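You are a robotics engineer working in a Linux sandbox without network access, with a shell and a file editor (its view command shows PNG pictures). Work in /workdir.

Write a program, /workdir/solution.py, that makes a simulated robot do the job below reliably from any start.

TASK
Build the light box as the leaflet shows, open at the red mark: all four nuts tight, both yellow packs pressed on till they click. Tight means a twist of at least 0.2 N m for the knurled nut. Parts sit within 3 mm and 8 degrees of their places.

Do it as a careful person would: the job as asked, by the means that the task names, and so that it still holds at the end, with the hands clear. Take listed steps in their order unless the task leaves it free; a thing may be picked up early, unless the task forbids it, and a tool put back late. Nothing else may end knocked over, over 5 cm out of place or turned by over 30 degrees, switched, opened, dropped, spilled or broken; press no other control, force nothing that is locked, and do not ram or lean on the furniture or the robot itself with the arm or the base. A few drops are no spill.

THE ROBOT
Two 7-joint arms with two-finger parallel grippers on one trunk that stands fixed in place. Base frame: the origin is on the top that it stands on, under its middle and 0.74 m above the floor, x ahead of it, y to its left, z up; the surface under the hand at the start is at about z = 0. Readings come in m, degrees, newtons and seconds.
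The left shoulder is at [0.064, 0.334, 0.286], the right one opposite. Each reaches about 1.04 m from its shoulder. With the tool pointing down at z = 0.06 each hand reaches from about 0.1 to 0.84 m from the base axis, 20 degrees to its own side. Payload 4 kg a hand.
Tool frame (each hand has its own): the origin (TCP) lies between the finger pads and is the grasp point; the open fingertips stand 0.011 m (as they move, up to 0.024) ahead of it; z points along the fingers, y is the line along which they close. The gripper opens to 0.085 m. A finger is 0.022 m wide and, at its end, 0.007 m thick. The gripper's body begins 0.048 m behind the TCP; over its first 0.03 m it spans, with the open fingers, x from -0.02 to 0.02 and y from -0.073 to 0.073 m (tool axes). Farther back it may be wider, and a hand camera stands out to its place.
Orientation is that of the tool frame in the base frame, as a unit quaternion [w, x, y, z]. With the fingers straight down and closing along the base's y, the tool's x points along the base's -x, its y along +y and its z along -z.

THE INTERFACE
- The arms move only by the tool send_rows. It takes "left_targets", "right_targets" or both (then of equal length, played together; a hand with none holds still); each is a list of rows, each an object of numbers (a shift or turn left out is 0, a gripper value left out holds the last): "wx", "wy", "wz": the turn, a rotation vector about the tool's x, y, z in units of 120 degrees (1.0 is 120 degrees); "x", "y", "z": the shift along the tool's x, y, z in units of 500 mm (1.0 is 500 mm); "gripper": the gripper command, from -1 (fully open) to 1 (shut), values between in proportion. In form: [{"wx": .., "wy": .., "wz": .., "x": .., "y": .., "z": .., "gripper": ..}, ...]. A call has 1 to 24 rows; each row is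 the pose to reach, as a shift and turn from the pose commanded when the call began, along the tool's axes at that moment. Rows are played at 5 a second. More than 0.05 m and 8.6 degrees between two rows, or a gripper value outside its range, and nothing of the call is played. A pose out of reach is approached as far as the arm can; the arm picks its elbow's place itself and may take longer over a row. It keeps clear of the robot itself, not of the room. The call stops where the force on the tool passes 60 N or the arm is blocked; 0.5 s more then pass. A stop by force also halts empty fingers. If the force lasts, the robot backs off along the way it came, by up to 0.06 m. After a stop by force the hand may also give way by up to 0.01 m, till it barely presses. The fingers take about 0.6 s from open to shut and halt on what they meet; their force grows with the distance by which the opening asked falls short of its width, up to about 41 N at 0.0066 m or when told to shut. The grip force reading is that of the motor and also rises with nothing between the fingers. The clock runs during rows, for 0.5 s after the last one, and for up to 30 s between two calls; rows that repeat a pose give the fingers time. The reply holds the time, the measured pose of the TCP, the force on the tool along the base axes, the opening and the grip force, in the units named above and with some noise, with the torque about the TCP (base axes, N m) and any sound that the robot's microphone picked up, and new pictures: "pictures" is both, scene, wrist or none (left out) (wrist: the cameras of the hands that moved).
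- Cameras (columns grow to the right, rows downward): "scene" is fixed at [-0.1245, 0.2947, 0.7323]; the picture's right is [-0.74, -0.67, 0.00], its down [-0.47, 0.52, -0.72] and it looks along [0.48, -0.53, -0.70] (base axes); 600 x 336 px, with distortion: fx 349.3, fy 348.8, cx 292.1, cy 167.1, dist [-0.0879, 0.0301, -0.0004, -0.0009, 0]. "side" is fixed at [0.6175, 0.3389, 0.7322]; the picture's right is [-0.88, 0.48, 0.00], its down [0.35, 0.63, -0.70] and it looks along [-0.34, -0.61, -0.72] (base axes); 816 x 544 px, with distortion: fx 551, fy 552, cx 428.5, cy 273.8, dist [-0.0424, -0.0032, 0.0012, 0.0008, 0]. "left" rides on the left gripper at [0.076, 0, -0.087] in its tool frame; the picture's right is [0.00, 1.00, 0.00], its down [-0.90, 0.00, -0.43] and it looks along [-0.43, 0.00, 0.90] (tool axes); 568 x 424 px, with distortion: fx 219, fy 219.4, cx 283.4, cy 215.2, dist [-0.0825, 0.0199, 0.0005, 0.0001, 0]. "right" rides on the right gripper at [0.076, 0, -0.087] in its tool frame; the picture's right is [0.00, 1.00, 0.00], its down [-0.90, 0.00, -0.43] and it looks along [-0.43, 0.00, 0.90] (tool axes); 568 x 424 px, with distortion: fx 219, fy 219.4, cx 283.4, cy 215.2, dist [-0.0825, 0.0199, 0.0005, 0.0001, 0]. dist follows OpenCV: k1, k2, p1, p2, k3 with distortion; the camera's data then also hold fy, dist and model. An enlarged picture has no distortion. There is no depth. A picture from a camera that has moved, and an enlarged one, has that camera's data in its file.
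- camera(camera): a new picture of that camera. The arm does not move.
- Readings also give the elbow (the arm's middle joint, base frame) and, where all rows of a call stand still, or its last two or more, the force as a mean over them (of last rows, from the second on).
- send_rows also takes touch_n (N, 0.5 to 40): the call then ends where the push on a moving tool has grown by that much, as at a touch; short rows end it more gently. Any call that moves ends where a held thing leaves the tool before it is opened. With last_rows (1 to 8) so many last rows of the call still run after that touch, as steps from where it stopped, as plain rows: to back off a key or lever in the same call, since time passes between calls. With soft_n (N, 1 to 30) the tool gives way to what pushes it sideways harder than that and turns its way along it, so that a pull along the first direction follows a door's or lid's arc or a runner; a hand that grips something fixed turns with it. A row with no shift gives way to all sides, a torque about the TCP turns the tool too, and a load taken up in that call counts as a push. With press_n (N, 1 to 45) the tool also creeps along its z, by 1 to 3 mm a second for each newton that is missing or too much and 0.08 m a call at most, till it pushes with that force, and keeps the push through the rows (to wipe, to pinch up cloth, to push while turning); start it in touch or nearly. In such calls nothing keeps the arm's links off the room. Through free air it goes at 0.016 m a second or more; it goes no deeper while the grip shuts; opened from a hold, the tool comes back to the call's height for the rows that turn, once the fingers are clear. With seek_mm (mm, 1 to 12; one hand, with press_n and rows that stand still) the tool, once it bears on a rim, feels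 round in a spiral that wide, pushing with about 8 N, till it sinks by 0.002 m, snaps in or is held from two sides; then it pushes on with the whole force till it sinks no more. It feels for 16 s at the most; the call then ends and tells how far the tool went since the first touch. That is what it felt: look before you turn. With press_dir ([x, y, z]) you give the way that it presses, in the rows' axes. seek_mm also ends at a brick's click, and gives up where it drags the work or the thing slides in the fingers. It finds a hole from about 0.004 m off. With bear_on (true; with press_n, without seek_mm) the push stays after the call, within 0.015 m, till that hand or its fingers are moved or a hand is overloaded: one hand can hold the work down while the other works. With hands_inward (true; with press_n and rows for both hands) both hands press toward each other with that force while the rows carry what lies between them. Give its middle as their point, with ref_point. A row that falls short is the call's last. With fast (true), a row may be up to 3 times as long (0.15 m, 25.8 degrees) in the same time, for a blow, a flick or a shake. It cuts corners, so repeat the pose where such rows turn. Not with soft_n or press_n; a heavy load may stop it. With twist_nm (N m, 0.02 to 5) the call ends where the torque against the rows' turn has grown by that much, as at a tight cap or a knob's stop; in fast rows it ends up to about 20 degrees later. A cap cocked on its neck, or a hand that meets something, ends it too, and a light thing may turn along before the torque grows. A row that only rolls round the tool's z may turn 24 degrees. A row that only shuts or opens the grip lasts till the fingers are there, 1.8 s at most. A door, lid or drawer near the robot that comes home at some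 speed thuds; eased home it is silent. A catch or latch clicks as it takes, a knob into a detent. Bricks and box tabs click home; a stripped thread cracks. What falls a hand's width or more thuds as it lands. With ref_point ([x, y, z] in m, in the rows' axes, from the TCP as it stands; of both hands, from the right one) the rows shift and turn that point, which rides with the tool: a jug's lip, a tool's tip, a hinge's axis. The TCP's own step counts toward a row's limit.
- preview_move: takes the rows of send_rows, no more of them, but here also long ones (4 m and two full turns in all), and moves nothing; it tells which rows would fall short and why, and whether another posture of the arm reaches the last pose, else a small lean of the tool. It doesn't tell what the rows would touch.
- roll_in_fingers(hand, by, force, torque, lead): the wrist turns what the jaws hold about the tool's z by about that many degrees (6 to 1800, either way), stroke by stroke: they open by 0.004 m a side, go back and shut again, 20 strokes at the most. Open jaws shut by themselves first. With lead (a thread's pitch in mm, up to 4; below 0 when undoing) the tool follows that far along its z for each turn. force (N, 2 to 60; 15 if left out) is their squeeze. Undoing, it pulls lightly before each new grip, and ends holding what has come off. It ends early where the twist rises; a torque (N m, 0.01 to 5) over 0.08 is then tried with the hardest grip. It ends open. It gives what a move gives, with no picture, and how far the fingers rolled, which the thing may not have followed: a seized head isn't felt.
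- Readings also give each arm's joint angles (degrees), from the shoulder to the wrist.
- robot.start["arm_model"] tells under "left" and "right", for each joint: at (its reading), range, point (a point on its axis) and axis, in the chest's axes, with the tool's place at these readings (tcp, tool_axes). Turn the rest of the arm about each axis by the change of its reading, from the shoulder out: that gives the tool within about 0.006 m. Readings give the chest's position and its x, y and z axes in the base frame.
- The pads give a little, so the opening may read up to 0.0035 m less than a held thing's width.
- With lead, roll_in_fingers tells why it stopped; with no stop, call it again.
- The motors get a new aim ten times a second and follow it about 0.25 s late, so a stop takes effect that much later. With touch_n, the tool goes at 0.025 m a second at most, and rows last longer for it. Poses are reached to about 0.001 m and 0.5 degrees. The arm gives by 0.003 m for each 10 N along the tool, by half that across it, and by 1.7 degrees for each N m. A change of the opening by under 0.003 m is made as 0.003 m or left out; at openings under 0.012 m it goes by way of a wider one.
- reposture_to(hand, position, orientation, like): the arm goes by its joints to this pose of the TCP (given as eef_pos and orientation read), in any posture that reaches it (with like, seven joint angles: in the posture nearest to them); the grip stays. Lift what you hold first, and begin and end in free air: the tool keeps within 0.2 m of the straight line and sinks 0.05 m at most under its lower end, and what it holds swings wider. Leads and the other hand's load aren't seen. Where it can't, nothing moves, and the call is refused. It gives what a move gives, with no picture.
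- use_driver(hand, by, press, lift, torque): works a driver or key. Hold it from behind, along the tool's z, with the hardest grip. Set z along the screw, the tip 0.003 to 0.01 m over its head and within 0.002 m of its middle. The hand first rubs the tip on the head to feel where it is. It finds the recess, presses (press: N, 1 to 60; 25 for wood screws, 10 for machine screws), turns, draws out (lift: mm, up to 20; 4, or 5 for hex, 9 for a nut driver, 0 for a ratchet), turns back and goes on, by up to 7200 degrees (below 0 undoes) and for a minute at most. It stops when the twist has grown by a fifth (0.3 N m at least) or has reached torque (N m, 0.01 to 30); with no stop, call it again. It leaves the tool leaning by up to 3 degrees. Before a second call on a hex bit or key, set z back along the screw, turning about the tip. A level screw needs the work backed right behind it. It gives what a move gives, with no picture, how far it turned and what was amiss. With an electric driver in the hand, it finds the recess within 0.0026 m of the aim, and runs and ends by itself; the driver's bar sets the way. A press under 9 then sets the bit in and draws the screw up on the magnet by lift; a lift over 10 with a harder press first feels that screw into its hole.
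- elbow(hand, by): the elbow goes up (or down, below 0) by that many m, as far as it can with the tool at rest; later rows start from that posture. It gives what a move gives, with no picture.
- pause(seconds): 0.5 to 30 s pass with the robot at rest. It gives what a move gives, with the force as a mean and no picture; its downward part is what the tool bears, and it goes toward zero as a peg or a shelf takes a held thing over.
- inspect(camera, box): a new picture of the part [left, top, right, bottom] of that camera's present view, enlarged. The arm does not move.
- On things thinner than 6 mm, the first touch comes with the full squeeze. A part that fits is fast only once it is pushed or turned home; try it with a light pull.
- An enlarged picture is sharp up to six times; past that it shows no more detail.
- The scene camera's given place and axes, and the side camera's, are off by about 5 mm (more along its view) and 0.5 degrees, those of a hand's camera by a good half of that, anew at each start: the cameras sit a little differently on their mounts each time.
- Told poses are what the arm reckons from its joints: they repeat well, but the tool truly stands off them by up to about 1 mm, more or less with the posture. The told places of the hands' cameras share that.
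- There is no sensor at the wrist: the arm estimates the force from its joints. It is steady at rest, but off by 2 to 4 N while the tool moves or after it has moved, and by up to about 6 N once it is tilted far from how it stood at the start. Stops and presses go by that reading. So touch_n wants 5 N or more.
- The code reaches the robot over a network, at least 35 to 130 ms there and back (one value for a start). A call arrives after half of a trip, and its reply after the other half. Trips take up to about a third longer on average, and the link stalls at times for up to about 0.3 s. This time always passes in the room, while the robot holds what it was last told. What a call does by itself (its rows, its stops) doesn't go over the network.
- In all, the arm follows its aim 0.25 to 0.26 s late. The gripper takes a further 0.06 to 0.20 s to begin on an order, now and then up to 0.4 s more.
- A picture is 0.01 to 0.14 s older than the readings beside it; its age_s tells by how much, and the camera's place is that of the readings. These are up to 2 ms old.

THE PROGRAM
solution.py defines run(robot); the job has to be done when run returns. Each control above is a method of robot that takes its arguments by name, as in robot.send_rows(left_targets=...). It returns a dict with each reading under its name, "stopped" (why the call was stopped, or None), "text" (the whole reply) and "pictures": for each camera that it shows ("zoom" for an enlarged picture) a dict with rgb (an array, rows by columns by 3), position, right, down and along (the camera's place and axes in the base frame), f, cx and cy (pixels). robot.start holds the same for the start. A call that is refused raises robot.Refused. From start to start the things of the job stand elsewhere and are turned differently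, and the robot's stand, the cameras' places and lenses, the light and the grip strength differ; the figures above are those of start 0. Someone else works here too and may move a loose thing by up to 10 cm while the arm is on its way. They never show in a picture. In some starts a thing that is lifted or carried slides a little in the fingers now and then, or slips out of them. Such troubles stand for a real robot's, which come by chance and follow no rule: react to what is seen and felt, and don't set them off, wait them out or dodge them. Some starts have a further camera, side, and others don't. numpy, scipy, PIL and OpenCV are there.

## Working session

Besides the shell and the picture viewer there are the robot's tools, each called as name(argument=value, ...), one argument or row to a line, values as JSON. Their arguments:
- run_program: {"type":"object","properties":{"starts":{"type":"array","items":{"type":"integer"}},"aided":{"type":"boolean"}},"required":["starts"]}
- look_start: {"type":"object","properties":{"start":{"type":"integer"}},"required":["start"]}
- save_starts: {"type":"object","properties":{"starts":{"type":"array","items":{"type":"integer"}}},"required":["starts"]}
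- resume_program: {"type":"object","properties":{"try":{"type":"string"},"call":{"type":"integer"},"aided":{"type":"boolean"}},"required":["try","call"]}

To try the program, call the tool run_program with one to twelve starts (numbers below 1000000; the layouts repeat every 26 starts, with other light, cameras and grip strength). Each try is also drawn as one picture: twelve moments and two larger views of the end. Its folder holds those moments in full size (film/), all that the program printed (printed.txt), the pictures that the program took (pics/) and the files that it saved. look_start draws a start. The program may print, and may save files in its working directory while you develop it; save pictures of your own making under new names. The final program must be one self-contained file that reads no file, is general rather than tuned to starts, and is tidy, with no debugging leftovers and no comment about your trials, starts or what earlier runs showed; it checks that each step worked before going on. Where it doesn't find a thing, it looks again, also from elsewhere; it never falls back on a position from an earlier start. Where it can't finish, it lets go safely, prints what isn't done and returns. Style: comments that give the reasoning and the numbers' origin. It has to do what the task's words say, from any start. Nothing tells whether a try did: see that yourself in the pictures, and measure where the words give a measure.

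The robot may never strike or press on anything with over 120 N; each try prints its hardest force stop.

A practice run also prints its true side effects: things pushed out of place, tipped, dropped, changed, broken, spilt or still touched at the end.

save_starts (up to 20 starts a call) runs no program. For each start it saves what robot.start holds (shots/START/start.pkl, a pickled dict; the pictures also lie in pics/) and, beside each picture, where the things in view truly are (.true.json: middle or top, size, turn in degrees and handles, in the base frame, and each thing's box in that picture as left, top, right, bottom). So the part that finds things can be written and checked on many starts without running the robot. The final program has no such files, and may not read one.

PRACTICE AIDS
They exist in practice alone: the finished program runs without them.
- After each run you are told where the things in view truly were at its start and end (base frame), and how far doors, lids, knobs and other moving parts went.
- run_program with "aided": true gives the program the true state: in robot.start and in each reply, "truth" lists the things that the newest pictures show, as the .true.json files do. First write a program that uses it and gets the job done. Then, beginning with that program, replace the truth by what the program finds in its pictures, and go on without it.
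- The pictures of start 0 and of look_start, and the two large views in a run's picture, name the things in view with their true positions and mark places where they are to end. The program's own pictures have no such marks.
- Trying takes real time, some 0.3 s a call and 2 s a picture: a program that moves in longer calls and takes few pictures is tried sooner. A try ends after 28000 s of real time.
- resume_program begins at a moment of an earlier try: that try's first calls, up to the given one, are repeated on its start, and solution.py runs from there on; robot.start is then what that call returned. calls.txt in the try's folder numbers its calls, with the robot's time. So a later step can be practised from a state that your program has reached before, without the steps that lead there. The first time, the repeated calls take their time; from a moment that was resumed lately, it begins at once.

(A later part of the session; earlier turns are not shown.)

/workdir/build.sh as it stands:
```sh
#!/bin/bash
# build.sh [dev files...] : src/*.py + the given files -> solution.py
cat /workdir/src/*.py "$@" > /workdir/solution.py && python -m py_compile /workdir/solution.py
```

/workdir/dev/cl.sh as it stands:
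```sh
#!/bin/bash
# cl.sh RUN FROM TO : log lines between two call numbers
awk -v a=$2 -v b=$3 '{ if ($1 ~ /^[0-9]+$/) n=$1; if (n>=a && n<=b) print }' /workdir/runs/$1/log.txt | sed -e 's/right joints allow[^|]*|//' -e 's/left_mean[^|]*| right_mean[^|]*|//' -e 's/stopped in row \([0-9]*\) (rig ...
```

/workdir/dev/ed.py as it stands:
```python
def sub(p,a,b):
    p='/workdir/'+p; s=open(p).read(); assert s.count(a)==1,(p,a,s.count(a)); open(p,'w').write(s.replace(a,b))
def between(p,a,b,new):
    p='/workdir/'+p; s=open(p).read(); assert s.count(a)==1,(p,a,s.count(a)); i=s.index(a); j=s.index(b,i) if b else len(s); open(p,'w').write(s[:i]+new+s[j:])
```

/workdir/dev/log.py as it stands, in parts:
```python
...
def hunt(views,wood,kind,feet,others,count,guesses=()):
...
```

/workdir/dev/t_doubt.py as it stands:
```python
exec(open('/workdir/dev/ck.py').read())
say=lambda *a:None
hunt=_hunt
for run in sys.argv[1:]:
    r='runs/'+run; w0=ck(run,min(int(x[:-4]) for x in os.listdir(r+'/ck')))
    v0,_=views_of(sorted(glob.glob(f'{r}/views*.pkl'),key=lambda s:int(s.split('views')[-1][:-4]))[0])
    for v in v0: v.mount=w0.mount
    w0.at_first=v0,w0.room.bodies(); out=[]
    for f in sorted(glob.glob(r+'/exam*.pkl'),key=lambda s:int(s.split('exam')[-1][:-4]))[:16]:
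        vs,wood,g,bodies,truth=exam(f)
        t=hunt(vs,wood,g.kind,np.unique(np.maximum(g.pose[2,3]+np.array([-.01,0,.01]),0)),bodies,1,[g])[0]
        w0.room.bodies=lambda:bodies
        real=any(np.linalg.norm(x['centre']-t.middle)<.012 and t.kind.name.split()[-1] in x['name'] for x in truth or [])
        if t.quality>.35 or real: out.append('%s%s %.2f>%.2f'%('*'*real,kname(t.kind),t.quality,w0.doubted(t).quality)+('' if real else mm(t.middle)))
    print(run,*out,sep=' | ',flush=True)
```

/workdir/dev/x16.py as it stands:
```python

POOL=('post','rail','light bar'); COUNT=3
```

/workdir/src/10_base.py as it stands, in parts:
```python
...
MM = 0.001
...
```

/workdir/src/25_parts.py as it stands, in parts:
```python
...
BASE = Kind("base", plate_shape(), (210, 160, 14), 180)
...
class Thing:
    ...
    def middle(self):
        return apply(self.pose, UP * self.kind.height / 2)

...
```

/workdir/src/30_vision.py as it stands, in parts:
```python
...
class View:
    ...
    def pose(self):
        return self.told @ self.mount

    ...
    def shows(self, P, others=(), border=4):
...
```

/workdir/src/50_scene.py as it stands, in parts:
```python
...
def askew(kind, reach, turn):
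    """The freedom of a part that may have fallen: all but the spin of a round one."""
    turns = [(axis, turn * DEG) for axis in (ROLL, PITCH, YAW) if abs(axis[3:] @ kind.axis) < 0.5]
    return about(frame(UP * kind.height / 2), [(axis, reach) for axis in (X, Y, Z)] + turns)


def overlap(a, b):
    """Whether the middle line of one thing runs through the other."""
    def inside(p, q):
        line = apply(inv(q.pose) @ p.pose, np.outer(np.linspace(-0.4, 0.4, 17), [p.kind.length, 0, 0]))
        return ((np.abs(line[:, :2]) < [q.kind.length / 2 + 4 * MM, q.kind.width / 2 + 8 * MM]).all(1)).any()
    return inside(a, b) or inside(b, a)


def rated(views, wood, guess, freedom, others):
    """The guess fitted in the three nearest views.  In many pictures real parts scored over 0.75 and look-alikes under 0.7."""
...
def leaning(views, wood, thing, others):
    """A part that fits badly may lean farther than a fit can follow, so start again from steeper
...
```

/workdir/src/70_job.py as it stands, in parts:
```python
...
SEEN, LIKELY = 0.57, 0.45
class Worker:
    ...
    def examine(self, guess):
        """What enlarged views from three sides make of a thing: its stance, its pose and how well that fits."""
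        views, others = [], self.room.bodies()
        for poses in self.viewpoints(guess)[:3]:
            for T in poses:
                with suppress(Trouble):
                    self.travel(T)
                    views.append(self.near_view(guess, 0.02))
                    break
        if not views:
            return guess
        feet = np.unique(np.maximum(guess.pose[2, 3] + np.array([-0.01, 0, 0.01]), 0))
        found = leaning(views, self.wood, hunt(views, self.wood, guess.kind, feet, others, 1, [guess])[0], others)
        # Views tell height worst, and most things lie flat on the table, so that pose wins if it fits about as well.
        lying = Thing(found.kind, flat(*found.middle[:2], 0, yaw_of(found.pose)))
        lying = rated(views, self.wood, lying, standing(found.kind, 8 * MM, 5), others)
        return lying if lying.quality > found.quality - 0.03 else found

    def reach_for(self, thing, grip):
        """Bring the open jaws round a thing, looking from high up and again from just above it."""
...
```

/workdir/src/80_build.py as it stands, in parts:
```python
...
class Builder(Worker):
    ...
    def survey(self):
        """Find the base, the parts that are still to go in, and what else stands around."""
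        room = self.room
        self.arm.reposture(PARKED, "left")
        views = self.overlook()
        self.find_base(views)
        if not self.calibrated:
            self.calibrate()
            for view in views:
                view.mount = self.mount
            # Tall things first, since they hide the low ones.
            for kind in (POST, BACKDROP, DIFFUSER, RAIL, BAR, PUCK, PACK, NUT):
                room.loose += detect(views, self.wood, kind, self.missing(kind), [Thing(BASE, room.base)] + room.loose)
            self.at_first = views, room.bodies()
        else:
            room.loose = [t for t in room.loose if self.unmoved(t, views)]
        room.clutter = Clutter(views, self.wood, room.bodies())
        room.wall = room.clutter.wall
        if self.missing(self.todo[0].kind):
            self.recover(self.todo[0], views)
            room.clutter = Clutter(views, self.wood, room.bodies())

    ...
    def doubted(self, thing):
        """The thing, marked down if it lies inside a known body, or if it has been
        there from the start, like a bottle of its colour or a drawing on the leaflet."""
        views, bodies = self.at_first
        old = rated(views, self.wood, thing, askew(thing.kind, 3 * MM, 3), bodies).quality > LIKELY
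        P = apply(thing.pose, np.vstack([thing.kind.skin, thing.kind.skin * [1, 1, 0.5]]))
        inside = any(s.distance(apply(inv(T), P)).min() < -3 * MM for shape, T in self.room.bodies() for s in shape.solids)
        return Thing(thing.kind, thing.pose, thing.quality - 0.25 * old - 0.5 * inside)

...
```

```bash
cd /workdir && export OMP_NUM_THREADS=1 && python - <<'E'
exec(open('dev/ed.py').read())
sub('src/80_build.py',"            self.at_first = views, room.bodies()\n","            self.at_first = views, [Thing(BASE, room.base), *map(copy, room.loose)]\n")
sub('src/80_build.py','''        """The thing, marked down if it lies inside a known body, or if it has been
        there from the start, like a bottle of its colour or a drawing on the leaflet."""
        views, bodies = self.at_first
        old = rated(views, self.wood, thing, askew(thing.kind, 3 * MM, 3), bodies).quality > LIKELY
''','''        """The thing, marked down if it lies inside a known body, or if the first survey showed it
        where no part was, as it does a bottle of the part's colour or a drawing on the leaflet."""
        views, parts = self.at_first
        then = rated(views, self.wood, thing, askew(thing.kind, 3 * MM, 3), [(t.kind.shape, t.pose) for t in parts])
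        old = then.quality > LIKELY and not any(overlap(thing, t) for t in parts if t.kind in thing.kind.stances)
''')
sub('dev/t_doubt.py',"w0.at_first=v0,w0.room.bodies()","w0.at_first=v0,[Thing(BASE,w0.room.base)]+w0.room.loose")
E
./build.sh; cat dev/ck.py | head -30; ls runs | tail -20; (timeout 500 python dev/t_doubt.py 037_start13 037_start16 > /tmp/a.txt 2>&1 &  timeout 500 python dev/t_doubt.py 037_start12 037_start21 > /tmp/b.txt 2>&1; wait); cat /tmp/a.txt /tmp/b.txt
```

```text
exec(open('/workdir/dev/util.py').read()); exec(src()); exec(open('/workdir/dev/log.py').read().replace("def say(*a): open('log.txt','a').write(","def say(*a): sys.stdout.write("))
print=_print; fit=_fit
def ck(run,n):
    class Up(pickle.Unpickler):
        def persistent_load(s,p): return KINDS[p[1]] if p[0]=='kind' else LEAFLET[p[1]] if p[0]=='step' else None
    _,d=Up(io.BytesIO(zlib.decompress(open(f'/workdir/runs/{run}/ck/{n}.pkl','rb').read()))).load()
    w=Builder.__new__(Builder); w.__dict__.update(d)
    w.room.least_gap=.002; w.furniture=getattr(w,'furniture',None)
    for c in {w.room.clutter,w.furniture}-{None}: c.gaps=c.gaps*.002
    return w
def heights(w):
    h=(w.room.clutter.gaps<=0).sum(2); im=cv2.applyColorMap(np.uint8(h*4),cv2.COLORMAP_TURBO); im[h==0]=0
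    return cv2.resize(im[::-1,::-1],None,fx=3,fy=3,interpolation=0)
def views_of(f):
    d,op=pickle.load(open(f,'rb')); vs=[]
    for x in d:
        v=View.__new__(View); v.__dict__.update(x); v.rgb=np.float32(v.rgb); v._slopes={}; v.blockers=[(finger_shape(op if isinstance(op,float) else op[0]),x['hand'])]; vs.append(v)
    return vs,op
def exam(f):
    vs,(op,wood,kn,pose,bodies,truth)=views_of(f)
    return vs,wood,Thing(KINDS[kn],pose),[(KINDS[k].shape,T) for k,T in bodies],truth
def picmap(r):
    calls=[int(l.split()[0]) for l in open(r+'/calls.txt') if l.split()[-1] in('inspect','camera')]
    for ref in [int(l.split()[0]) for l in open(r+'/log.txt') if ' REFUSED ' in l]: calls=[c+(c>=ref) for c in calls]
    pics=sorted((f for f in glob.glob(r+'/pics/*.png') if not f.split('/')[-1].startswith('000')),key=lambda f:int(f.split('/')[-1].split('_')[0]))
    return dict(zip(calls,pics))
036_start4
036_start5
036_start6
036_start7
036_start8
036_start9
037_start12
037_start13
037_start15
037_start16
037_start17
037_start18
037_start19
037_start20
037_start21
037_start22
037_start23
037_start25
038_start22
039_start22
037_start13 | *post/1 0.76>0.76 | *post 0.70>0.70 | *post/1 0.76>0.76 | post 0.79>0.79(121.0 69.5 55.6) | *rail 0.74>0.74 | *light bar 0.89>0.89 | *light bar 0.98>0.98 | nut 0.71>0.71(296.3 -448.7 8.7) | *nut 0.69>0.69
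037_start16 | *post/1 0.81>0.81 | *post/1 0.80>0.80 | *post/1 0.89>0.89 | *post 0.92>0.92 | *rail 0.91>0.91 | *light bar 0.94>0.94 | *nut/1 0.56>0.56 | nut/1 0.92>0.67(459.9 -185.2 42.1) | *nut/1 0.65>0.65 | nut/2 0.70>0.70(254.1 -175.3 7.4) | *nut 0.93>0.93 | *nut 0.78>0.78
037_start12 | puck 0.85>0.85(418.2 -476.8 13.1) | *post/1 0.81>0.81 | *post 0.87>0.87 | *post 0.80>0.80 | *light bar 0.96>0.96 | pack/1 0.49>0.24(425.7 153.9 42.1) | pack/1 0.59>0.34(425.9 153.3 43.5) | pack/1 0.39>0.39(489.2 125.5 187.7) | pack/1 0.54>0.29(424.9 153.1 40.5) | pack 0.64>0.14(486.9 -392.8 145.0) | pack/1 0.52>0.52(535.5 -476.1 25.3)
037_start21 | *post/1 0.89>0.89 | *post 0.68>0.68 | *backdrop 0.90>0.90 | *rail 0.50>0.50 | *rail 0.45>0.45 | *rail 0.48>0.48 | *rail 0.51>0.51 | *rail 0.46>0.46
```

```bash
cd /workdir && cat runs/037_start16/ev.txt | tail -22 | cut -c1-170; ls runs/037_start16/fits | wc -l
```

```text
   exam 88 rail q 0.91 (271.3 199.8 15.9) tilt 0 TRUE-EST (-0.3 0.2 0.1) tilt 0
471 light bar: INJECTED rise (186.2 12.5 129.6)
   exam 108 light bar q 0.94 (196.8 10.0 17.6) tilt 0 TRUE-EST (-0.8 0.0 2.4) tilt 0
560 nut: the part slipped out of the jaws
   odd knurled nut tilt 90 [0.284, -0.189, 0.013]
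   exam 132 nut/1 q 0.56 (284.4 -189.6 12.7) tilt 0 TRUE-EST (-0.4 0.6 0.3) tilt 90
   exam 136 nut q 0.00 (341.2 84.9 143.4) tilt 11 
   exam 140 nut/2 q 0.03 (434.1 360.9 149.2) tilt 11 
   exam 144 nut/1 q 0.92 (459.9 -185.2 42.1) tilt 14 
606 nut: the nut isn't where it was
   odd knurled nut tilt 90 [0.284, -0.189, 0.013]
   exam 150 nut/1 q 0.65 (284.3 -189.6 12.5) tilt 1 TRUE-EST (-0.3 0.6 0.5) tilt 90
642 nut: something is in the way of setting the nut down
644 nut: the hand was stopped on its way up
   odd knurled nut tilt 90 [0.285, -0.189, 0.013]
677 nut: the part slipped out of the jaws
   exam 158 nut/2 q 0.70 (254.1 -175.3 7.4) tilt 0 
714 nut: the part slipped out of the jaws
   exam 164 nut q 0.93 (203.3 -85.7 8.1) tilt 1 TRUE-EST (-0.3 -0.3 -0.1) tilt 0
741 nut: the nut isn't where it was
   exam 170 nut q 0.78 (265.0 -145.4 9.1) tilt 2 TRUE-EST (-0.0 0.4 -1.1) tilt 0
1043 the light box is built
246
```

```bash
cd /workdir && python - <<'E'
import cv2,numpy as np
ims=[cv2.imread(f'runs/037_start16/fits/{n:03d}.jpg') for n in (144,145,146)]
cv2.imwrite('/tmp/v.png',np.hstack([cv2.resize(i,(426,318)) for i in ims]))
E
dev/cl.sh 037_start16 600 646 170 | grep -v "FIT\|PLAN" | tail -32
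```

```text
615 repo 0  t 1364.1 p 227.8 56.1 350.2 F [1.2, 2.3, 0.4] w 32.8 0.0  
617 repo 0  t 1366.4 p 227.7 -47.1 350.6 F [1.2, 0.6, 0.3] w 32.8 0.0  
619 repo 0  t 1369.1 p 382.8 -212.3 260.4 F [0.8, 0.3, 1.4] w 32.8 0.1  
620 repo 0  t 1372.6 p 227.2 -317.6 350.2 F [1.5, 1.3, -0.4] w 32.8 0.0  
ODD {'name': 'knurled nut', 'centre': [0.284, -0.189, 0.013], 'size': [0.027, 0.026, 0.016], 'yaw': -110.0, 'tilt': 90, 'foot_top_z': [0.0, 0.026]}
HUNT nut/1 q 0.74 (285.3 -184.6 21.4) tilt 3; nut/1 q 0.66 (550.1 -153.8 17.4) tilt 3; nut/1 q 0.63 (678.0 -178.9 26.2) tilt 18; nut/1 q 0.60 (482.1 -132.0 164.9) tilt 5;
623 repo 0  t 1389.0 p 351.3 -224.7 224.7 F [0.7, 1.0, 1.0] w 32.8 0.1  
625 repo 0  t 1391.5 p 223.2 -147.7 224.4 F [0.5, 0.3, -0.7] w 32.8 0.0  
627 repo 0  t 1397.9 p 287.6 -332.4 224.4 F [0.4, 1.0, -0.2] w 32.8 0.1  
EXAMINE [150, 151, 152] nut/1 q 0.74 (285.3 -184.6 21.4) tilt 3 -> nut/1 q 0.65 (284.3 -189.6 12.5) tilt 1 TRUE-EST (-0.3 0.6 0.5) tilt 90
EXAMINED nut/1 q 0.63 (284.4 -189.5 13.0) tilt 0 TRUE-EST (-0.4 0.5 0.0) tilt 90
SURVEY base [403.6 -8.3 0.0 -92.0°] wall -0.444 mount (-2.4 0.6 -7.8 -0.0 0.3 0.2) pack[152.0 -389.8 0.0 11.5°] pack[445.9 -181.2 0.0 53.2°] nut[50.3 -175.8 0.0 0.0°] nut
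CHECKPOINT 628 STEP 12 nut
TAKE nut/1 [284.4 -189.5 0.0 160.5°] lean -0 at (0.0 0.0 33.3) turn 0 0
629 send 1 grip 0.20 t 1421.6 p 287.6 -332.3 224.4 F [0.3, 0.9, -0.1] w 32.8 0.0  
630 repo 0  t 1423.8 p 284.7 -188.7 219.0 F [0.8, 0.1, 0.7] w 32.8 0.0  
632 send 1  t 1424.8 p 283.7 -188.0 219.0 F [0.4, -0.9, 0.1] w 32.8 0.1  
633 send 7 touch_n=12 t 1431.0 p 283.9 -188.0 79.2 F [0.6, 0.4, 0.6] w 32.8 0.1  
635 send 3 touch_n=8 t 1432.7 p 284.6 -188.4 54.8 F [0.9, 0.8, 0.4] w 32.8 0.0  
636 send 6 touch_n=8 t 1434.5 p 284.6 -189.5 33.2 F [0.6, 1.1, 0.6] w 32.8 0.1  
637 send 1 grip 1.00 t 1435.5 p 284.6 -189.4 33.2 F [0.4, 1.1, 0.8] w 26.9 45.2  
638 send 4  t 1436.9 p 284.4 -189.0 63.3 F [0.7, 2.3, -0.9] w 26.9 44.6  
639 send 11  t 1439.7 p 284.7 -189.6 228.5 F [0.6, 1.3, -0.9] w 26.9 45.2  
640 repo 0  t 1444.1 p 174.8 1.4 219.7 F [0.9, 3.6, 2.0] w 26.9 45.0  
641 send 9 touch_n=12 t 1448.4 p 166.0 -0.6 128.3 F [-0.2, 4.0, 1.9] w 26.9 44.7 stopped in row 5 (right hand): the arm was blocked (upper arm on something outside); the 
642 send 24 touch_n=6 t 1449.2 p 164.7 -0.3 127.4 F [1.6, 4.4, 2.1] w 26.9 45.0 stopped in row 2 (right hand): the arm was blocked (upper arm on something outside); the c
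PRINT nut: something is in the way of setting the nut down
643 send 7  t 1450.2 p 162.7 0.1 133.4 F [1.4, 4.3, 1.1] w 26.9 44.8 stopped in row 2 (right hand): the arm was blocked (upper arm on something outside); the c the right 
644 send 6  t 1451.3 p 162.4 0.2 142.2 F [1.5, 3.2, 2.9] w 26.9 45.2 stopped in row 2 (right hand): the arm was blocked; the commanded pose is now the measured the right 
PRINT nut: the hand was stopped on its way up
645 send 6  t 1453.1 p 162.2 -0.0 221.0 F [-0.3, 4.3, 1.6] w 26.9 44.7  
646 repo 0  t 1457.1 p 284.5 -189.0 227.8 F [0.3, 1.6, -0.2] w 26.9 44.8  
```

View /tmp/v.png

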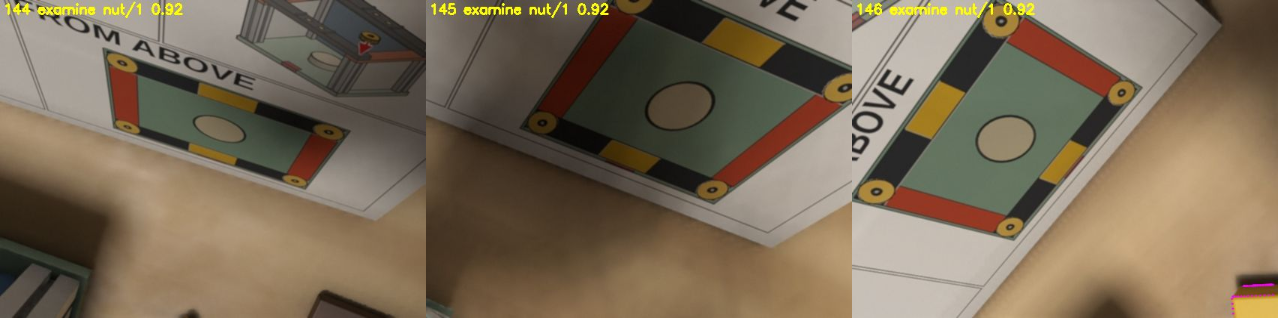

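```bash
cd /workdir && export OMP_NUM_THREADS=1 && python - <<'E'
exec(open('dev/ed.py').read())
sub('src/70_job.py','''        if not views:
            return guess
        feet = np.unique(np.maximum(guess.pose[2, 3] + np.array([-0.01, 0, 0.01]), 0))
        found = leaning(views, self.wood, hunt(views, self.wood, guess.kind, feet, others, 1, [guess])[0], others)
''','''        feet = np.unique(np.maximum(guess.pose[2, 3] + np.array([-0.01, 0, 0.01]), 0))
        # What only one view shows, at its rim, may be anything.
        found = views and [t for t in hunt(views, self.wood, guess.kind, feet, others, 1, [guess])
                           if np.mean([v.shows(t.middle[None]) for v in views]) > 0.5]
        if not found:
            return guess
        found = leaning(views, self.wood, found[0], others)
''')
E
printf "\n\nPOOL=('nut','pack','post'); COUNT=3\n" > dev/x16.py
./build.sh dev/log.py dev/x16.py dev/inj.py
```

```text
(no output)
```

run_program(
  starts=[12,15,16,22,23,21,0,2,4,6,8,10],
  aided=true,
)

```text
start 12: the program ran to its end; ended at 2680 s after 907 calls; force stops 0; side effects: none; picture: runs/040_start12/film.png
truly, at the start (base frame, m): light box base middle [0.408, -0.311, 0.078], turned -90.0 degrees; grooved post middle [0.471, -0.523, 0.065], turned -89.0 degrees; grooved post middle [0.472, -0.593, 0.065], turned -89.0 degrees; grooved post middle [0.407, -0.524, 0.065], turned -89.0 degrees; grooved post middle [0.408, -0.594, 0.065], turned -89.0 degrees; diffuser panel middle [0.405, -0.086, 0.059], turned -79.0 degrees; diffuser panel middle [0.444, -0.079, 0.059], turned -79.0 degrees; backdrop panel middle [0.484, -0.071, 0.059], turned -79.0 degrees; sample puck middle [0.3, -0.683, 0.012],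 turned -41.0 degrees; top rail middle [0.213, -0.117, 0.016], turned -59.0 degrees; light bar middle [0.232, -0.311, 0.02], turned -89.0 degrees; top rail middle [0.261, -0.087, 0.016], turned -59.0 degrees; light bar middle [0.225, -0.463, 0.008], turned 1.0 degrees; knurled nut middle [0.237, -0.519, 0.008], turned -43.0 degrees; knurled nut middle [0.112, -0.52, 0.008], turned -49.0 degrees; knurled nut middle [0.306, -0.507, 0.008], turned -79.0 degrees
truly, at the end (base frame, m): light box base middle [0.408, -0.312, 0.078], turned -90.0 degrees; grooved post middle [0.343, -0.222, 0.069], turned -90.0 degrees; grooved post middle [0.342, -0.402, 0.069], turned -90.0 degrees; grooved post middle [0.473, -0.222, 0.069], turned -90.0 degrees; grooved post middle [0.473, -0.401, 0.069], turned 0.0 degrees; diffuser panel middle [0.409, -0.222, 0.068], turned 180.0 degrees; diffuser panel middle [0.409, -0.402, 0.068], turned -180.0 degrees; backdrop panel middle [0.474, -0.311, 0.068], turned -90.0 degrees; sample puck middle [0.408, -0.312, 0.02], turned -40.0 degrees; top rail middle [0.408, -0.402, 0.128], turned 180.0 degrees; light bar middle [0.473, -0.312, 0.14], turned -91.0 degrees; top rail middle [0.409, -0.222, 0.128], turned 180.0 degrees; light bar middle [0.343, -0.312, 0.14], turned 90.0 degrees; knurled nut middle [0.343, -0.222, 0.152], turned -80.0 degrees; knurled nut middle [0.473, -0.222, 0.152], turned 88.0 degrees; knurled nut middle [0.473, -0.402, 0.152], turned -167.0 degrees
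left 0 calls 905 t 2679.5 events 32

start 15: the program ran to its end; ended at 2602 s after 913 calls; force stops 0; side effects: none; picture: runs/040_start15/film.png
truly, at the start (base frame, m): light box base middle [0.411, -0.05, 0.078], turned -95.0 degrees; grooved post middle [0.471, -0.205, 0.065], turned -80.0 degrees; grooved post middle [0.484, -0.274, 0.065], turned -80.0 degrees; grooved post middle [0.408, -0.217, 0.065], turned -80.0 degrees; grooved post middle [0.421, -0.286, 0.065], turned -80.0 degrees; diffuser panel middle [0.393, 0.245, 0.059], turned -79.0 degrees; diffuser panel middle [0.432, 0.252, 0.059], turned -79.0 degrees; backdrop panel middle [0.471, 0.26, 0.059], turned -79.0 degrees; sample puck middle [0.15, -0.122, 0.012], turned -171.0 degrees; top rail middle [0.188, 0.192, 0.016], turned -105.0 degrees; light bar middle [0.218, -0.068, 0.02], turned -89.0 degrees; top rail middle [0.242, 0.177, 0.016], turned -105.0 degrees; light bar middle [0.272, -0.068, 0.02], turned -89.0 degrees; knurled nut middle [0.077, -0.105, 0.008], turned 71.0 degrees; knurled nut middle [0.076, -0.224, 0.008], turned 47.0 degrees; knurled nut middle [0.263, -0.222, 0.008], turned 85.0 degrees
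truly, at the end (base frame, m): light box base middle [0.411, -0.049, 0.078], turned -95.0 degrees; grooved post middle [0.484, 0.034, 0.069], turned -96.0 degrees; grooved post middle [0.468, -0.145, 0.069], turned -96.0 degrees; grooved post middle [0.338, -0.133, 0.069], turned 175.0 degrees; grooved post middle [0.355, 0.046, 0.069], turned 84.0 degrees; diffuser panel middle [0.402, -0.138, 0.068], turned 175.0 degrees; diffuser panel middle [0.42, 0.04, 0.068], turned 175.0 degrees; backdrop panel middle [0.477, -0.056, 0.068], turned -95.0 degrees; sample puck middle [0.412, -0.05, 0.02], turned 154.0 degrees; top rail middle [0.403, -0.14, 0.128], turned 174.0 degrees; light bar middle [0.476, -0.055, 0.14], turned -96.0 degrees; top rail middle [0.42, 0.041, 0.128], turned 174.0 degrees; light bar middle [0.347, -0.043, 0.14], turned -96.0 degrees; knurled nut middle [0.484, 0.034, 0.152], turned -29.0 degrees; knurled nut middle [0.468, -0.145, 0.152], turned 44.0 degrees; knurled nut middle [0.355, 0.046, 0.152], turned 148.0 degrees
left 0 calls 911 t 2601.6 events 25

start 16: the program ran to its end; ended at 2382 s after 809 calls; force stops 0; side effects: none; picture: runs/040_start16/film.png
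truly, at the start (base frame, m): light box base middle [0.403, -0.009, 0.078], turned -92.0 degrees; grooved post middle [0.485, -0.25, 0.065], turned -93.0 degrees; grooved post middle [0.481, -0.319, 0.065], turned -93.0 degrees; grooved post middle [0.422, -0.246, 0.065], turned -93.0 degrees; grooved post middle [0.417, -0.316, 0.065], turned -93.0 degrees; diffuser panel middle [0.398, 0.258, 0.059], turned -96.0 degrees; diffuser panel middle [0.437, 0.254, 0.059], turned -96.0 degrees; backdrop panel middle [0.477, 0.25, 0.059], turned -96.0 degrees; sample puck middle [0.555, -0.352, 0.012], turned 65.0 degrees; top rail middle [0.271, 0.199, 0.016], turned -95.0 degrees; light bar middle [0.195, 0.008, 0.02], turned -101.0 degrees; top rail middle [0.327, 0.194, 0.016], turned -95.0 degrees; light bar middle [0.248, -0.002, 0.02], turned -101.0 degrees; knurled nut middle [0.228, -0.269, 0.008], turned -160.0 degrees; knurled nut middle [0.05, -0.177, 0.008], turned 64.0 degrees; knurled nut middle [0.301, -0.197, 0.008], turned -113.0 degrees
truly, at the end (base frame, m): light box base middle [0.403, -0.009, 0.078], turned -92.0 degrees; grooved post middle [0.334, -0.096, 0.069], turned -2.0 degrees; grooved post middle [0.342, 0.084, 0.069], turned 88.0 degrees; grooved post middle [0.472, 0.079, 0.069], turned -2.0 degrees; grooved post middle [0.464, -0.101, 0.069], turned -93.0 degrees; diffuser panel middle [0.4, -0.098, 0.068], turned 178.0 degrees; diffuser panel middle [0.407, 0.082, 0.068], turned 178.0 degrees; backdrop panel middle [0.469, -0.011, 0.068], turned -92.0 degrees; sample puck middle [0.403, -0.009, 0.02], turned 76.0 degrees; top rail middle [0.399, -0.099, 0.128], turned 178.0 degrees; light bar middle [0.468, -0.012, 0.14],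 turned -93.0 degrees; top rail middle [0.407, 0.081, 0.128], turned 178.0 degrees; light bar middle [0.339, -0.007, 0.14], turned -92.0 degrees; knurled nut middle [0.464, -0.102, 0.152], turned -120.0 degrees; knurled nut middle [0.472, 0.078, 0.152], turned 80.0 degrees; knurled nut middle [0.342, 0.084, 0.152], turned -78.0 degrees
left 0 calls 807 t 2381.7 events 16

start 22: the program ran to its end; ended at 2120 s after 727 calls; force stops 0; side effects: none; picture: runs/040_start22/film.png
truly, at the start (base frame, m): light box base middle [0.433, -0.025, 0.078], turned -92.0 degrees; grooved post middle [0.467, -0.178, 0.065], turned -82.0 degrees; grooved post middle [0.476, -0.247, 0.065], turned -82.0 degrees; grooved post middle [0.403, -0.187, 0.065], turned -82.0 degrees; grooved post middle [0.413, -0.256, 0.065], turned -82.0 degrees; diffuser panel middle [0.411, 0.224, 0.059], turned -97.0 degrees; diffuser panel middle [0.451, 0.219, 0.059], turned -97.0 degrees; backdrop panel middle [0.491, 0.214, 0.059], turned -97.0 degrees; sample puck middle [0.34, -0.357, 0.012], turned -90.0 degrees; top rail middle [0.271, 0.212, 0.016], turned -100.0 degrees; light bar middle [0.22, -0.007, 0.02], turned -80.0 degrees; top rail middle [0.326, 0.202, 0.016], turned -100.0 degrees; light bar middle [0.273, 0.002, 0.02], turned -80.0 degrees; knurled nut middle [0.112, -0.203, 0.008], turned -49.0 degrees; knurled nut middle [0.145, -0.285, 0.008], turned -73.0 degrees; knurled nut middle [0.26, -0.189, 0.008], turned 34.0 degrees
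truly, at the end (base frame, m): light box base middle [0.433, -0.025, 0.078], turned -92.0 degrees; grooved post middle [0.502, 0.063, 0.069], turned -92.0 degrees; grooved post middle [0.372, 0.068, 0.069], turned 178.0 degrees; grooved post middle [0.495, -0.118, 0.069], turned -3.0 degrees; grooved post middle [0.365, -0.112, 0.069], turned -94.0 degrees; diffuser panel middle [0.43, -0.115, 0.068], turned 178.0 degrees; diffuser panel middle [0.437, 0.065, 0.068], turned 178.0 degrees; backdrop panel middle [0.499, -0.028, 0.068], turned -92.0 degrees; sample puck middle [0.433, -0.025, 0.02], turned -28.0 degrees; top rail middle [0.43, -0.115, 0.128], turned 178.0 degrees; light bar middle [0.499, -0.027, 0.14], turned -92.0 degrees; top rail middle [0.437, 0.066, 0.128], turned 178.0 degrees; light bar middle [0.369, -0.022, 0.14], turned -92.0 degrees; knurled nut middle [0.495, -0.117, 0.152], turned 114.0 degrees; knurled nut middle [0.502, 0.063, 0.152], turned 130.0 degrees; knurled nut middle [0.365, -0.112, 0.152], turned 94.0 degrees
left 0 calls 725 t 2119.8 events 13

start 23: the program ran to its end; ended at 4296 s after 1574 calls; force stops 0; side effects: none; picture: runs/040_start23/film.png
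truly, at the start (base frame, m): light box base middle [0.415, -0.015, 0.078], turned -85.0 degrees; grooved post middle [0.492, -0.198, 0.065], turned -109.0 degrees; grooved post middle [0.469, -0.264, 0.065], turned -109.0 degrees; grooved post middle [0.432, -0.177, 0.065], turned -109.0 degrees; grooved post middle [0.409, -0.243, 0.065], turned -109.0 degrees; diffuser panel middle [0.379, 0.234, 0.059], turned -97.0 degrees; diffuser panel middle [0.418, 0.229, 0.059], turned -97.0 degrees; backdrop panel middle [0.458, 0.224, 0.059], turned -97.0 degrees; sample puck middle [0.432, -0.348, 0.012], turned -62.0 degrees; top rail middle [0.235, 0.208, 0.016], turned -84.0 degrees; light bar middle [0.185, 0.007, 0.02], turned -101.0 degrees; top rail middle [0.291, 0.215, 0.016], turned -84.0 degrees; light bar middle [0.238, -0.003, 0.02], turned -101.0 degrees; knurled nut middle [0.096, -0.081, 0.008], turned 95.0 degrees; knurled nut middle [0.128, -0.243, 0.008], turned 45.0 degrees; knurled nut middle [0.283, -0.165, 0.008], turned -36.0 degrees
truly, at the end (base frame, m): light box base middle [0.415, -0.015, 0.078], turned -86.0 degrees; grooved post middle [0.473, 0.08, 0.069], turned -176.0 degrees; grooved post middle [0.357, -0.109, 0.069], turned -175.0 degrees; grooved post middle [0.487, -0.099, 0.069], turned 3.0 degrees; grooved post middle [0.343, 0.07, 0.069], turned 5.0 degrees; diffuser panel middle [0.408, 0.076, 0.068], turned -175.0 degrees; diffuser panel middle [0.422, -0.104, 0.068], turned -175.0 degrees; backdrop panel middle [0.481, -0.009, 0.068], turned -85.0 degrees; sample puck middle [0.415, -0.014, 0.02], turned -43.0 degrees; top rail middle [0.422, -0.105, 0.128], turned -175.0 degrees; light bar middle [0.48, -0.01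, 0.14], turned -86.0 degrees; top rail middle [0.407, 0.075, 0.128], turned -176.0 degrees; light bar middle [0.35, -0.02, 0.14], turned -86.0 degrees; knurled nut middle [0.473, 0.08, 0.152], turned 180.0 degrees; knurled nut middle [0.487, -0.1, 0.152], turned 75.0 degrees; knurled nut middle [0.343, 0.07, 0.152], turned 6.0 degrees
left 0 calls 1572 t 4296.2 events 52

start 21: the program ran to its end; ended at 2059 s after 695 calls; force stops 0; side effects: none; picture: runs/040_start21/film.png
truly, at the start (base frame, m): light box base middle [0.433, -0.184, 0.078], turned -87.0 degrees; grooved post middle [0.484, -0.353, 0.065], turned -96.0 degrees; grooved post middle [0.476, -0.422, 0.065], turned -96.0 degrees; grooved post middle [0.42, -0.345, 0.065], turned -96.0 degrees; grooved post middle [0.413, -0.415, 0.065], turned -96.0 degrees; diffuser panel middle [0.409, 0.056, 0.059], turned -79.0 degrees; diffuser panel middle [0.449, 0.063, 0.059], turned -79.0 degrees; backdrop panel middle [0.488, 0.071, 0.059], turned -79.0 degrees; sample puck middle [0.112, -0.235, 0.012], turned 80.0 degrees; top rail middle [0.261, 0.037, 0.016], turned -100.0 degrees; light bar middle [0.221, -0.16, 0.02], turned -90.0 degrees; top rail middle [0.316, 0.027, 0.016], turned -100.0 degrees; light bar middle [0.174, 0.078, 0.008], turned 87.0 degrees; knurled nut middle [0.225, -0.394, 0.008], turned -49.0 degrees; knurled nut middle [0.213, -0.313, 0.008], turned 171.0 degrees; knurled nut middle [0.286, -0.363, 0.008], turned -74.0 degrees
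truly, at the end (base frame, m): light box base middle [0.433, -0.184, 0.078], turned -87.0 degrees; grooved post middle [0.494, -0.091, 0.069], turned -87.0 degrees; grooved post middle [0.502, -0.271, 0.069], turned 3.0 degrees; grooved post middle [0.364, -0.097, 0.069], turned -178.0 degrees; grooved post middle [0.373, -0.277, 0.069], turned -89.0 degrees; diffuser panel middle [0.429, -0.094, 0.068], turned -177.0 degrees; diffuser panel middle [0.438, -0.275, 0.068], turned -177.0 degrees; backdrop panel middle [0.499, -0.181, 0.068], turned -87.0 degrees; sample puck middle [0.434, -0.184, 0.02], turned 112.0 degrees; top rail middle [0.437, -0.274, 0.128], turned -178.0 degrees; light bar middle [0.369, -0.187, 0.14], turned -88.0 degrees; top rail middle [0.429, -0.094, 0.128], turned -178.0 degrees; light bar middle [0.499, -0.181, 0.14], turned 93.0 degrees; knurled nut middle [0.502, -0.271, 0.152], turned 31.0 degrees; knurled nut middle [0.494, -0.091, 0.152], turned 178.0 degrees; knurled nut middle [0.372, -0.277, 0.152], turned 8.0 degrees
left 0 calls 693 t 2059.2 events 10

start 0: the program ran to its end; ended at 2676 s after 875 calls; force stops 0; side effects: none; picture: runs/040_start0/film.png
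truly, at the start (base frame, m): light box base middle [0.426, -0.219, 0.078], turned -93.0 degrees; grooved post middle [0.486, -0.456, 0.065], turned -92.0 degrees; grooved post middle [0.484, -0.526, 0.065], turned -92.0 degrees; grooved post middle [0.422, -0.454, 0.065], turned -92.0 degrees; grooved post middle [0.42, -0.524, 0.065], turned -92.0 degrees; diffuser panel middle [0.4, 0.035, 0.059], turned -78.0 degrees; diffuser panel middle [0.439, 0.043, 0.059], turned -78.0 degrees; backdrop panel middle [0.478, 0.052, 0.059], turned -78.0 degrees; sample puck middle [0.318, -0.583, 0.012], turned -4.0 degrees; top rail middle [0.232, 0.046, 0.016], turned -82.0 degrees; light bar middle [0.152, -0.117, 0.008], turned 86.0 degrees; top rail middle [0.287, 0.054, 0.016], turned -82.0 degrees; light bar middle [0.298, -0.238, 0.02], turned -91.0 degrees; knurled nut middle [0.207, -0.362, 0.008], turned 105.0 degrees; knurled nut middle [0.248, -0.434, 0.008], turned 54.0 degrees; knurled nut middle [0.269, -0.382, 0.008], turned 88.0 degrees
truly, at the end (base frame, m): light box base middle [0.426, -0.22, 0.078], turned -93.0 degrees; grooved post middle [0.366, -0.126, 0.069], turned -94.0 degrees; grooved post middle [0.356, -0.306, 0.069], turned -94.0 degrees; grooved post middle [0.486, -0.313, 0.069], turned -93.0 degrees; grooved post middle [0.496, -0.133, 0.069], turned -93.0 degrees; diffuser panel middle [0.431, -0.13, 0.068], turned 177.0 degrees; diffuser panel middle [0.422, -0.31, 0.068], turned 177.0 degrees; backdrop panel middle [0.491, -0.224, 0.068], turned -93.0 degrees; sample puck middle [0.426, -0.22, 0.02], turned -37.0 degrees; top rail middle [0.421, -0.309, 0.128], turned 177.0 degrees; light bar middle [0.491, -0.223, 0.14],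 turned 87.0 degrees; top rail middle [0.431, -0.129, 0.128], turned 177.0 degrees; light bar middle [0.361, -0.216, 0.14], turned -93.0 degrees; knurled nut middle [0.496, -0.133, 0.152], turned 176.0 degrees; knurled nut middle [0.486, -0.313, 0.152], turned 132.0 degrees; knurled nut middle [0.356, -0.306, 0.152], turned 160.0 degrees
left 0 calls 873 t 2675.8 events 24

start 2: the program ran to its end; ended at 2358 s after 837 calls; force stops 0; side effects: none; picture: runs/040_start2/film.png
truly, at the start (base frame, m): light box base middle [0.424, -0.24, 0.078], turned 84.0 degrees; grooved post middle [0.492, -0.413, 0.065], turned -103.0 degrees; grooved post middle [0.477, -0.481, 0.065], turned -103.0 degrees; grooved post middle [0.43, -0.399, 0.065], turned -103.0 degrees; grooved post middle [0.415, -0.467, 0.065], turned -103.0 degrees; diffuser panel middle [0.388, 0.0, 0.059], turned -87.0 degrees; diffuser panel middle [0.428, 0.002, 0.059], turned -87.0 degrees; backdrop panel middle [0.468, 0.004, 0.059], turned -87.0 degrees; sample puck middle [0.346, -0.577, 0.012], turned -131.0 degrees; top rail middle [0.258, 0.006, 0.016], turned -97.0 degrees; light bar middle [0.171, -0.139, 0.008], turned 81.0 degrees; top rail middle [0.314, 0.0, 0.016], turned -97.0 degrees; light bar middle [0.154, -0.452, 0.008], turned -81.0 degrees; knurled nut middle [0.288, -0.359, 0.008], turned -35.0 degrees; knurled nut middle [0.222, -0.394, 0.008], turned 129.0 degrees; knurled nut middle [0.274, -0.414, 0.008], turned 87.0 degrees
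truly, at the end (base frame, m): light box base middle [0.424, -0.24, 0.078], turned 84.0 degrees; grooved post middle [0.35, -0.323, 0.069], turned 174.0 degrees; grooved post middle [0.369, -0.144, 0.069], turned -97.0 degrees; grooved post middle [0.479, -0.337, 0.069], turned -96.0 degrees; grooved post middle [0.498, -0.157, 0.069], turned -6.0 degrees; diffuser panel middle [0.414, -0.33, 0.068], turned 174.0 degrees; diffuser panel middle [0.434, -0.151, 0.068], turned 174.0 degrees; backdrop panel middle [0.359, -0.233, 0.068], turned -96.0 degrees; sample puck middle [0.424, -0.24, 0.02], turned 162.0 degrees; top rail middle [0.434, -0.151, 0.128], turned 174.0 degrees; light bar middle [0.36, -0.233, 0.14], turned 84.0 degrees; top rail middle [0.415, -0.33, 0.128], turned 174.0 degrees; light bar middle [0.49, -0.247, 0.14], turned 84.0 degrees; knurled nut middle [0.35, -0.323, 0.152], turned 96.0 degrees; knurled nut middle [0.369, -0.144, 0.152], turned -161.0 degrees; knurled nut middle [0.498, -0.158, 0.152], turned 176.0 degrees
left 0 calls 835 t 2358.1 events 13

start 4: the program ran to its end; ended at 3728 s after 1165 calls; force stops 0; side effects: box nut0 on the floor; picture: runs/040_start4/film.png
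truly, at the start (base frame, m): light box base middle [0.358, -0.296, 0.078], turned -87.0 degrees; grooved post middle [0.431, -0.448, 0.065], turned -75.0 degrees; grooved post middle [0.449, -0.516, 0.065], turned -75.0 degrees; grooved post middle [0.369, -0.465, 0.065], turned -75.0 degrees; grooved post middle [0.388, -0.533, 0.065], turned -75.0 degrees; diffuser panel middle [0.36, -0.064, 0.059], turned -79.0 degrees; diffuser panel middle [0.399, -0.057, 0.059], turned -79.0 degrees; backdrop panel middle [0.438, -0.049, 0.059], turned -79.0 degrees; sample puck middle [0.307, -0.627, 0.012], turned 115.0 degrees; top rail middle [0.191, 0.002, 0.016], turned -130.0 degrees; light bar middle [0.164, -0.272, 0.02], turned -79.0 degrees; top rail middle [0.234, -0.033, 0.016], turned -130.0 degrees; light bar middle [0.217, -0.261, 0.02], turned -79.0 degrees; knurled nut middle [0.058, -0.481, 0.008], turned 103.0 degrees; knurled nut middle [0.175, -0.424, 0.008], turned -73.0 degrees; knurled nut middle [0.239, -0.433, 0.008], turned -107.0 degrees
truly, at the end (base frame, m): light box base middle [0.358, -0.296, 0.078], turned -87.0 degrees; grooved post middle [0.418, -0.203, 0.069], turned 3.0 degrees; grooved post middle [0.428, -0.382, 0.069], turned 3.0 degrees; grooved post middle [0.288, -0.209, 0.069], turned -87.0 degrees; grooved post middle [0.298, -0.389, 0.069], turned 3.0 degrees; diffuser panel middle [0.353, -0.206, 0.068], turned -177.0 degrees; diffuser panel middle [0.363, -0.385, 0.068], turned -177.0 degrees; backdrop panel middle [0.422, -0.293, 0.068], turned -87.0 degrees; sample puck middle [0.358, -0.296, 0.02], turned 44.0 degrees; top rail middle [0.353, -0.206, 0.128], turned -177.0 degrees; light bar middle [0.423, -0.293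, 0.14], turned -87.0 degrees; top rail middle [0.363, -0.386, 0.128], turned -177.0 degrees; light bar middle [0.293, -0.299, 0.14], turned -87.0 degrees; knurled nut middle [-0.222, 0.728, -0.727], turned -29.0 degrees; knurled nut middle [0.298, -0.389, 0.152], turned -58.0 degrees; knurled nut middle [0.288, -0.21, 0.152], turned 69.0 degrees
left 3 calls 1163 t 3727.8 events 90

start 6: the program ran to its end; ended at 2486 s after 829 calls; force stops 0; side effects: none; picture: runs/040_start6/film.png
truly, at the start (base frame, m): light box base middle [0.424, -0.13, 0.078], turned -94.0 degrees; grooved post middle [0.5, -0.298, 0.065], turned -92.0 degrees; grooved post middle [0.497, -0.368, 0.065], turned -92.0 degrees; grooved post middle [0.436, -0.295, 0.065], turned -92.0 degrees; grooved post middle [0.433, -0.365, 0.065], turned -92.0 degrees; diffuser panel middle [0.406, 0.107, 0.059], turned -99.0 degrees; diffuser panel middle [0.446, 0.101, 0.059], turned -99.0 degrees; backdrop panel middle [0.486, 0.095, 0.059], turned -99.0 degrees; sample puck middle [0.43, -0.468, 0.012], turned 145.0 degrees; top rail middle [0.196, 0.091, 0.016], turned -52.0 degrees; light bar middle [0.234, -0.106, 0.02], turned -94.0 degrees; top rail middle [0.241, 0.125, 0.016], turned -52.0 degrees; light bar middle [0.14, -0.165, 0.008], turned -116.0 degrees; knurled nut middle [0.287, -0.218, 0.008], turned 164.0 degrees; knurled nut middle [0.121, -0.406, 0.008], turned -94.0 degrees; knurled nut middle [0.234, -0.254, 0.008], turned -31.0 degrees
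truly, at the end (base frame, m): light box base middle [0.424, -0.13, 0.078], turned -95.0 degrees; grooved post middle [0.496, -0.046, 0.069], turned 85.0 degrees; grooved post middle [0.482, -0.226, 0.069], turned -4.0 degrees; grooved post middle [0.352, -0.215, 0.069], turned -95.0 degrees; grooved post middle [0.367, -0.036, 0.069], turned -6.0 degrees; diffuser panel middle [0.431, -0.041, 0.068], turned 175.0 degrees; diffuser panel middle [0.417, -0.22, 0.068], turned 175.0 degrees; backdrop panel middle [0.489, -0.136, 0.068], turned -95.0 degrees; sample puck middle [0.424, -0.131, 0.02], turned 140.0 degrees; top rail middle [0.416, -0.22, 0.128], turned 175.0 degrees; light bar middle [0.489, -0.136, 0.14], turned -94.0 degrees; top rail middle [0.432, -0.04, 0.128], turned 175.0 degrees; light bar middle [0.359, -0.125, 0.14], turned -94.0 degrees; knurled nut middle [0.481, -0.226, 0.152], turned 98.0 degrees; knurled nut middle [0.496, -0.046, 0.152], turned -60.0 degrees; knurled nut middle [0.352, -0.215, 0.152], turned -117.0 degrees
left 0 calls 827 t 2486.0 events 13

start 8: the program ran to its end; ended at 2077 s after 688 calls; force stops 0; side effects: none; picture: runs/040_start8/film.png
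truly, at the start (base frame, m): light box base middle [0.435, -0.025, 0.078], turned -90.0 degrees; grooved post middle [0.479, -0.233, 0.065], turned -91.0 degrees; grooved post middle [0.478, -0.303, 0.065], turned -91.0 degrees; grooved post middle [0.415, -0.232, 0.065], turned -91.0 degrees; grooved post middle [0.414, -0.302, 0.065], turned -91.0 degrees; diffuser panel middle [0.363, 0.201, 0.059], turned -96.0 degrees; diffuser panel middle [0.403, 0.197, 0.059], turned -96.0 degrees; backdrop panel middle [0.442, 0.193, 0.059], turned -96.0 degrees; sample puck middle [0.227, -0.393, 0.012], turned 72.0 degrees; top rail middle [0.216, 0.24, 0.016], turned -110.0 degrees; light bar middle [0.215, -0.013, 0.02], turned -58.0 degrees; top rail middle [0.268, 0.22, 0.016], turned -110.0 degrees; light bar middle [0.261, 0.016, 0.02], turned -58.0 degrees; knurled nut middle [0.157, -0.216, 0.008], turned -169.0 degrees; knurled nut middle [0.319, -0.36, 0.008], turned -86.0 degrees; knurled nut middle [0.256, -0.214, 0.008], turned -77.0 degrees
truly, at the end (base frame, m): light box base middle [0.435, -0.025, 0.078], turned -90.0 degrees; grooved post middle [0.501, 0.065, 0.069], turned 0.0 degrees; grooved post middle [0.499, -0.115, 0.069], turned 0.0 degrees; grooved post middle [0.37, -0.114, 0.069], turned -91.0 degrees; grooved post middle [0.37, 0.066, 0.069], turned -1.0 degrees; diffuser panel middle [0.436, 0.066, 0.068], turned 180.0 degrees; diffuser panel middle [0.435, -0.115, 0.068], turned 179.0 degrees; backdrop panel middle [0.5, -0.025, 0.068], turned 89.0 degrees; sample puck middle [0.435, -0.025, 0.02], turned -168.0 degrees; top rail middle [0.436, 0.065, 0.128], turned 180.0 degrees; light bar middle [0.501, -0.026, 0.14], turned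 -90.0 degrees; top rail middle [0.435, -0.114, 0.128], turned 180.0 degrees; light bar middle [0.37, -0.024, 0.14], turned -90.0 degrees; knurled nut middle [0.501, 0.065, 0.152], turned -153.0 degrees; knurled nut middle [0.369, -0.114, 0.152], turned -52.0 degrees; knurled nut middle [0.371, 0.066, 0.152], turned -141.0 degrees
left 0 calls 686 t 2077.2 events 11

start 10: the program ran to its end; ended at 2930 s after 928 calls; force stops 0; side effects: none; picture: runs/040_start10/film.png
truly, at the start (base frame, m): light box base middle [0.426, -0.014, 0.078], turned -93.0 degrees; grooved post middle [0.494, -0.184, 0.065], turned -92.0 degrees; grooved post middle [0.491, -0.254, 0.065], turned -92.0 degrees; grooved post middle [0.43, -0.181, 0.065], turned -92.0 degrees; grooved post middle [0.428, -0.251, 0.065], turned -92.0 degrees; diffuser panel middle [0.386, 0.237, 0.059], turned -87.0 degrees; diffuser panel middle [0.426, 0.239, 0.059], turned -87.0 degrees; backdrop panel middle [0.466, 0.241, 0.059], turned -87.0 degrees; sample puck middle [0.048, -0.204, 0.012], turned -53.0 degrees; top rail middle [0.262, 0.211, 0.016], turned -81.0 degrees; light bar middle [0.237, 0.015, 0.02], turned -103.0 degrees; top rail middle [0.317, 0.22, 0.016], turned -81.0 degrees; light bar middle [0.151, 0.065, 0.008], turned -97.0 degrees; knurled nut middle [0.142, -0.079, 0.008], turned 28.0 degrees; knurled nut middle [0.251, -0.318, 0.008], turned -17.0 degrees; knurled nut middle [0.358, -0.281, 0.008], turned 132.0 degrees
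truly, at the end (base frame, m): light box base middle [0.426, -0.014, 0.078], turned -93.0 degrees; grooved post middle [0.496, 0.073, 0.069], turned 178.0 degrees; grooved post middle [0.366, 0.079, 0.069], turned -2.0 degrees; grooved post middle [0.487, -0.107, 0.069], turned -2.0 degrees; grooved post middle [0.357, -0.101, 0.069], turned -93.0 degrees; diffuser panel middle [0.423, -0.104, 0.068], turned 177.0 degrees; diffuser panel middle [0.431, 0.076, 0.068], turned 177.0 degrees; backdrop panel middle [0.492, -0.017, 0.068], turned -93.0 degrees; sample puck middle [0.426, -0.015, 0.02], turned -10.0 degrees; top rail middle [0.423, -0.104, 0.128], turned 177.0 degrees; light bar middle [0.492, -0.017, 0.14], turned -93.0 degrees; top rail middle [0.431, 0.076, 0.128], turned 177.0 degrees; light bar middle [0.362, -0.011, 0.14], turned -93.0 degrees; knurled nut middle [0.357, -0.101, 0.152], turned -1.0 degrees; knurled nut middle [0.495, 0.073, 0.152], turned 45.0 degrees; knurled nut middle [0.366, 0.079, 0.152], turned -146.0 degrees
left 0 calls 926 t 2930.2 events 34
```

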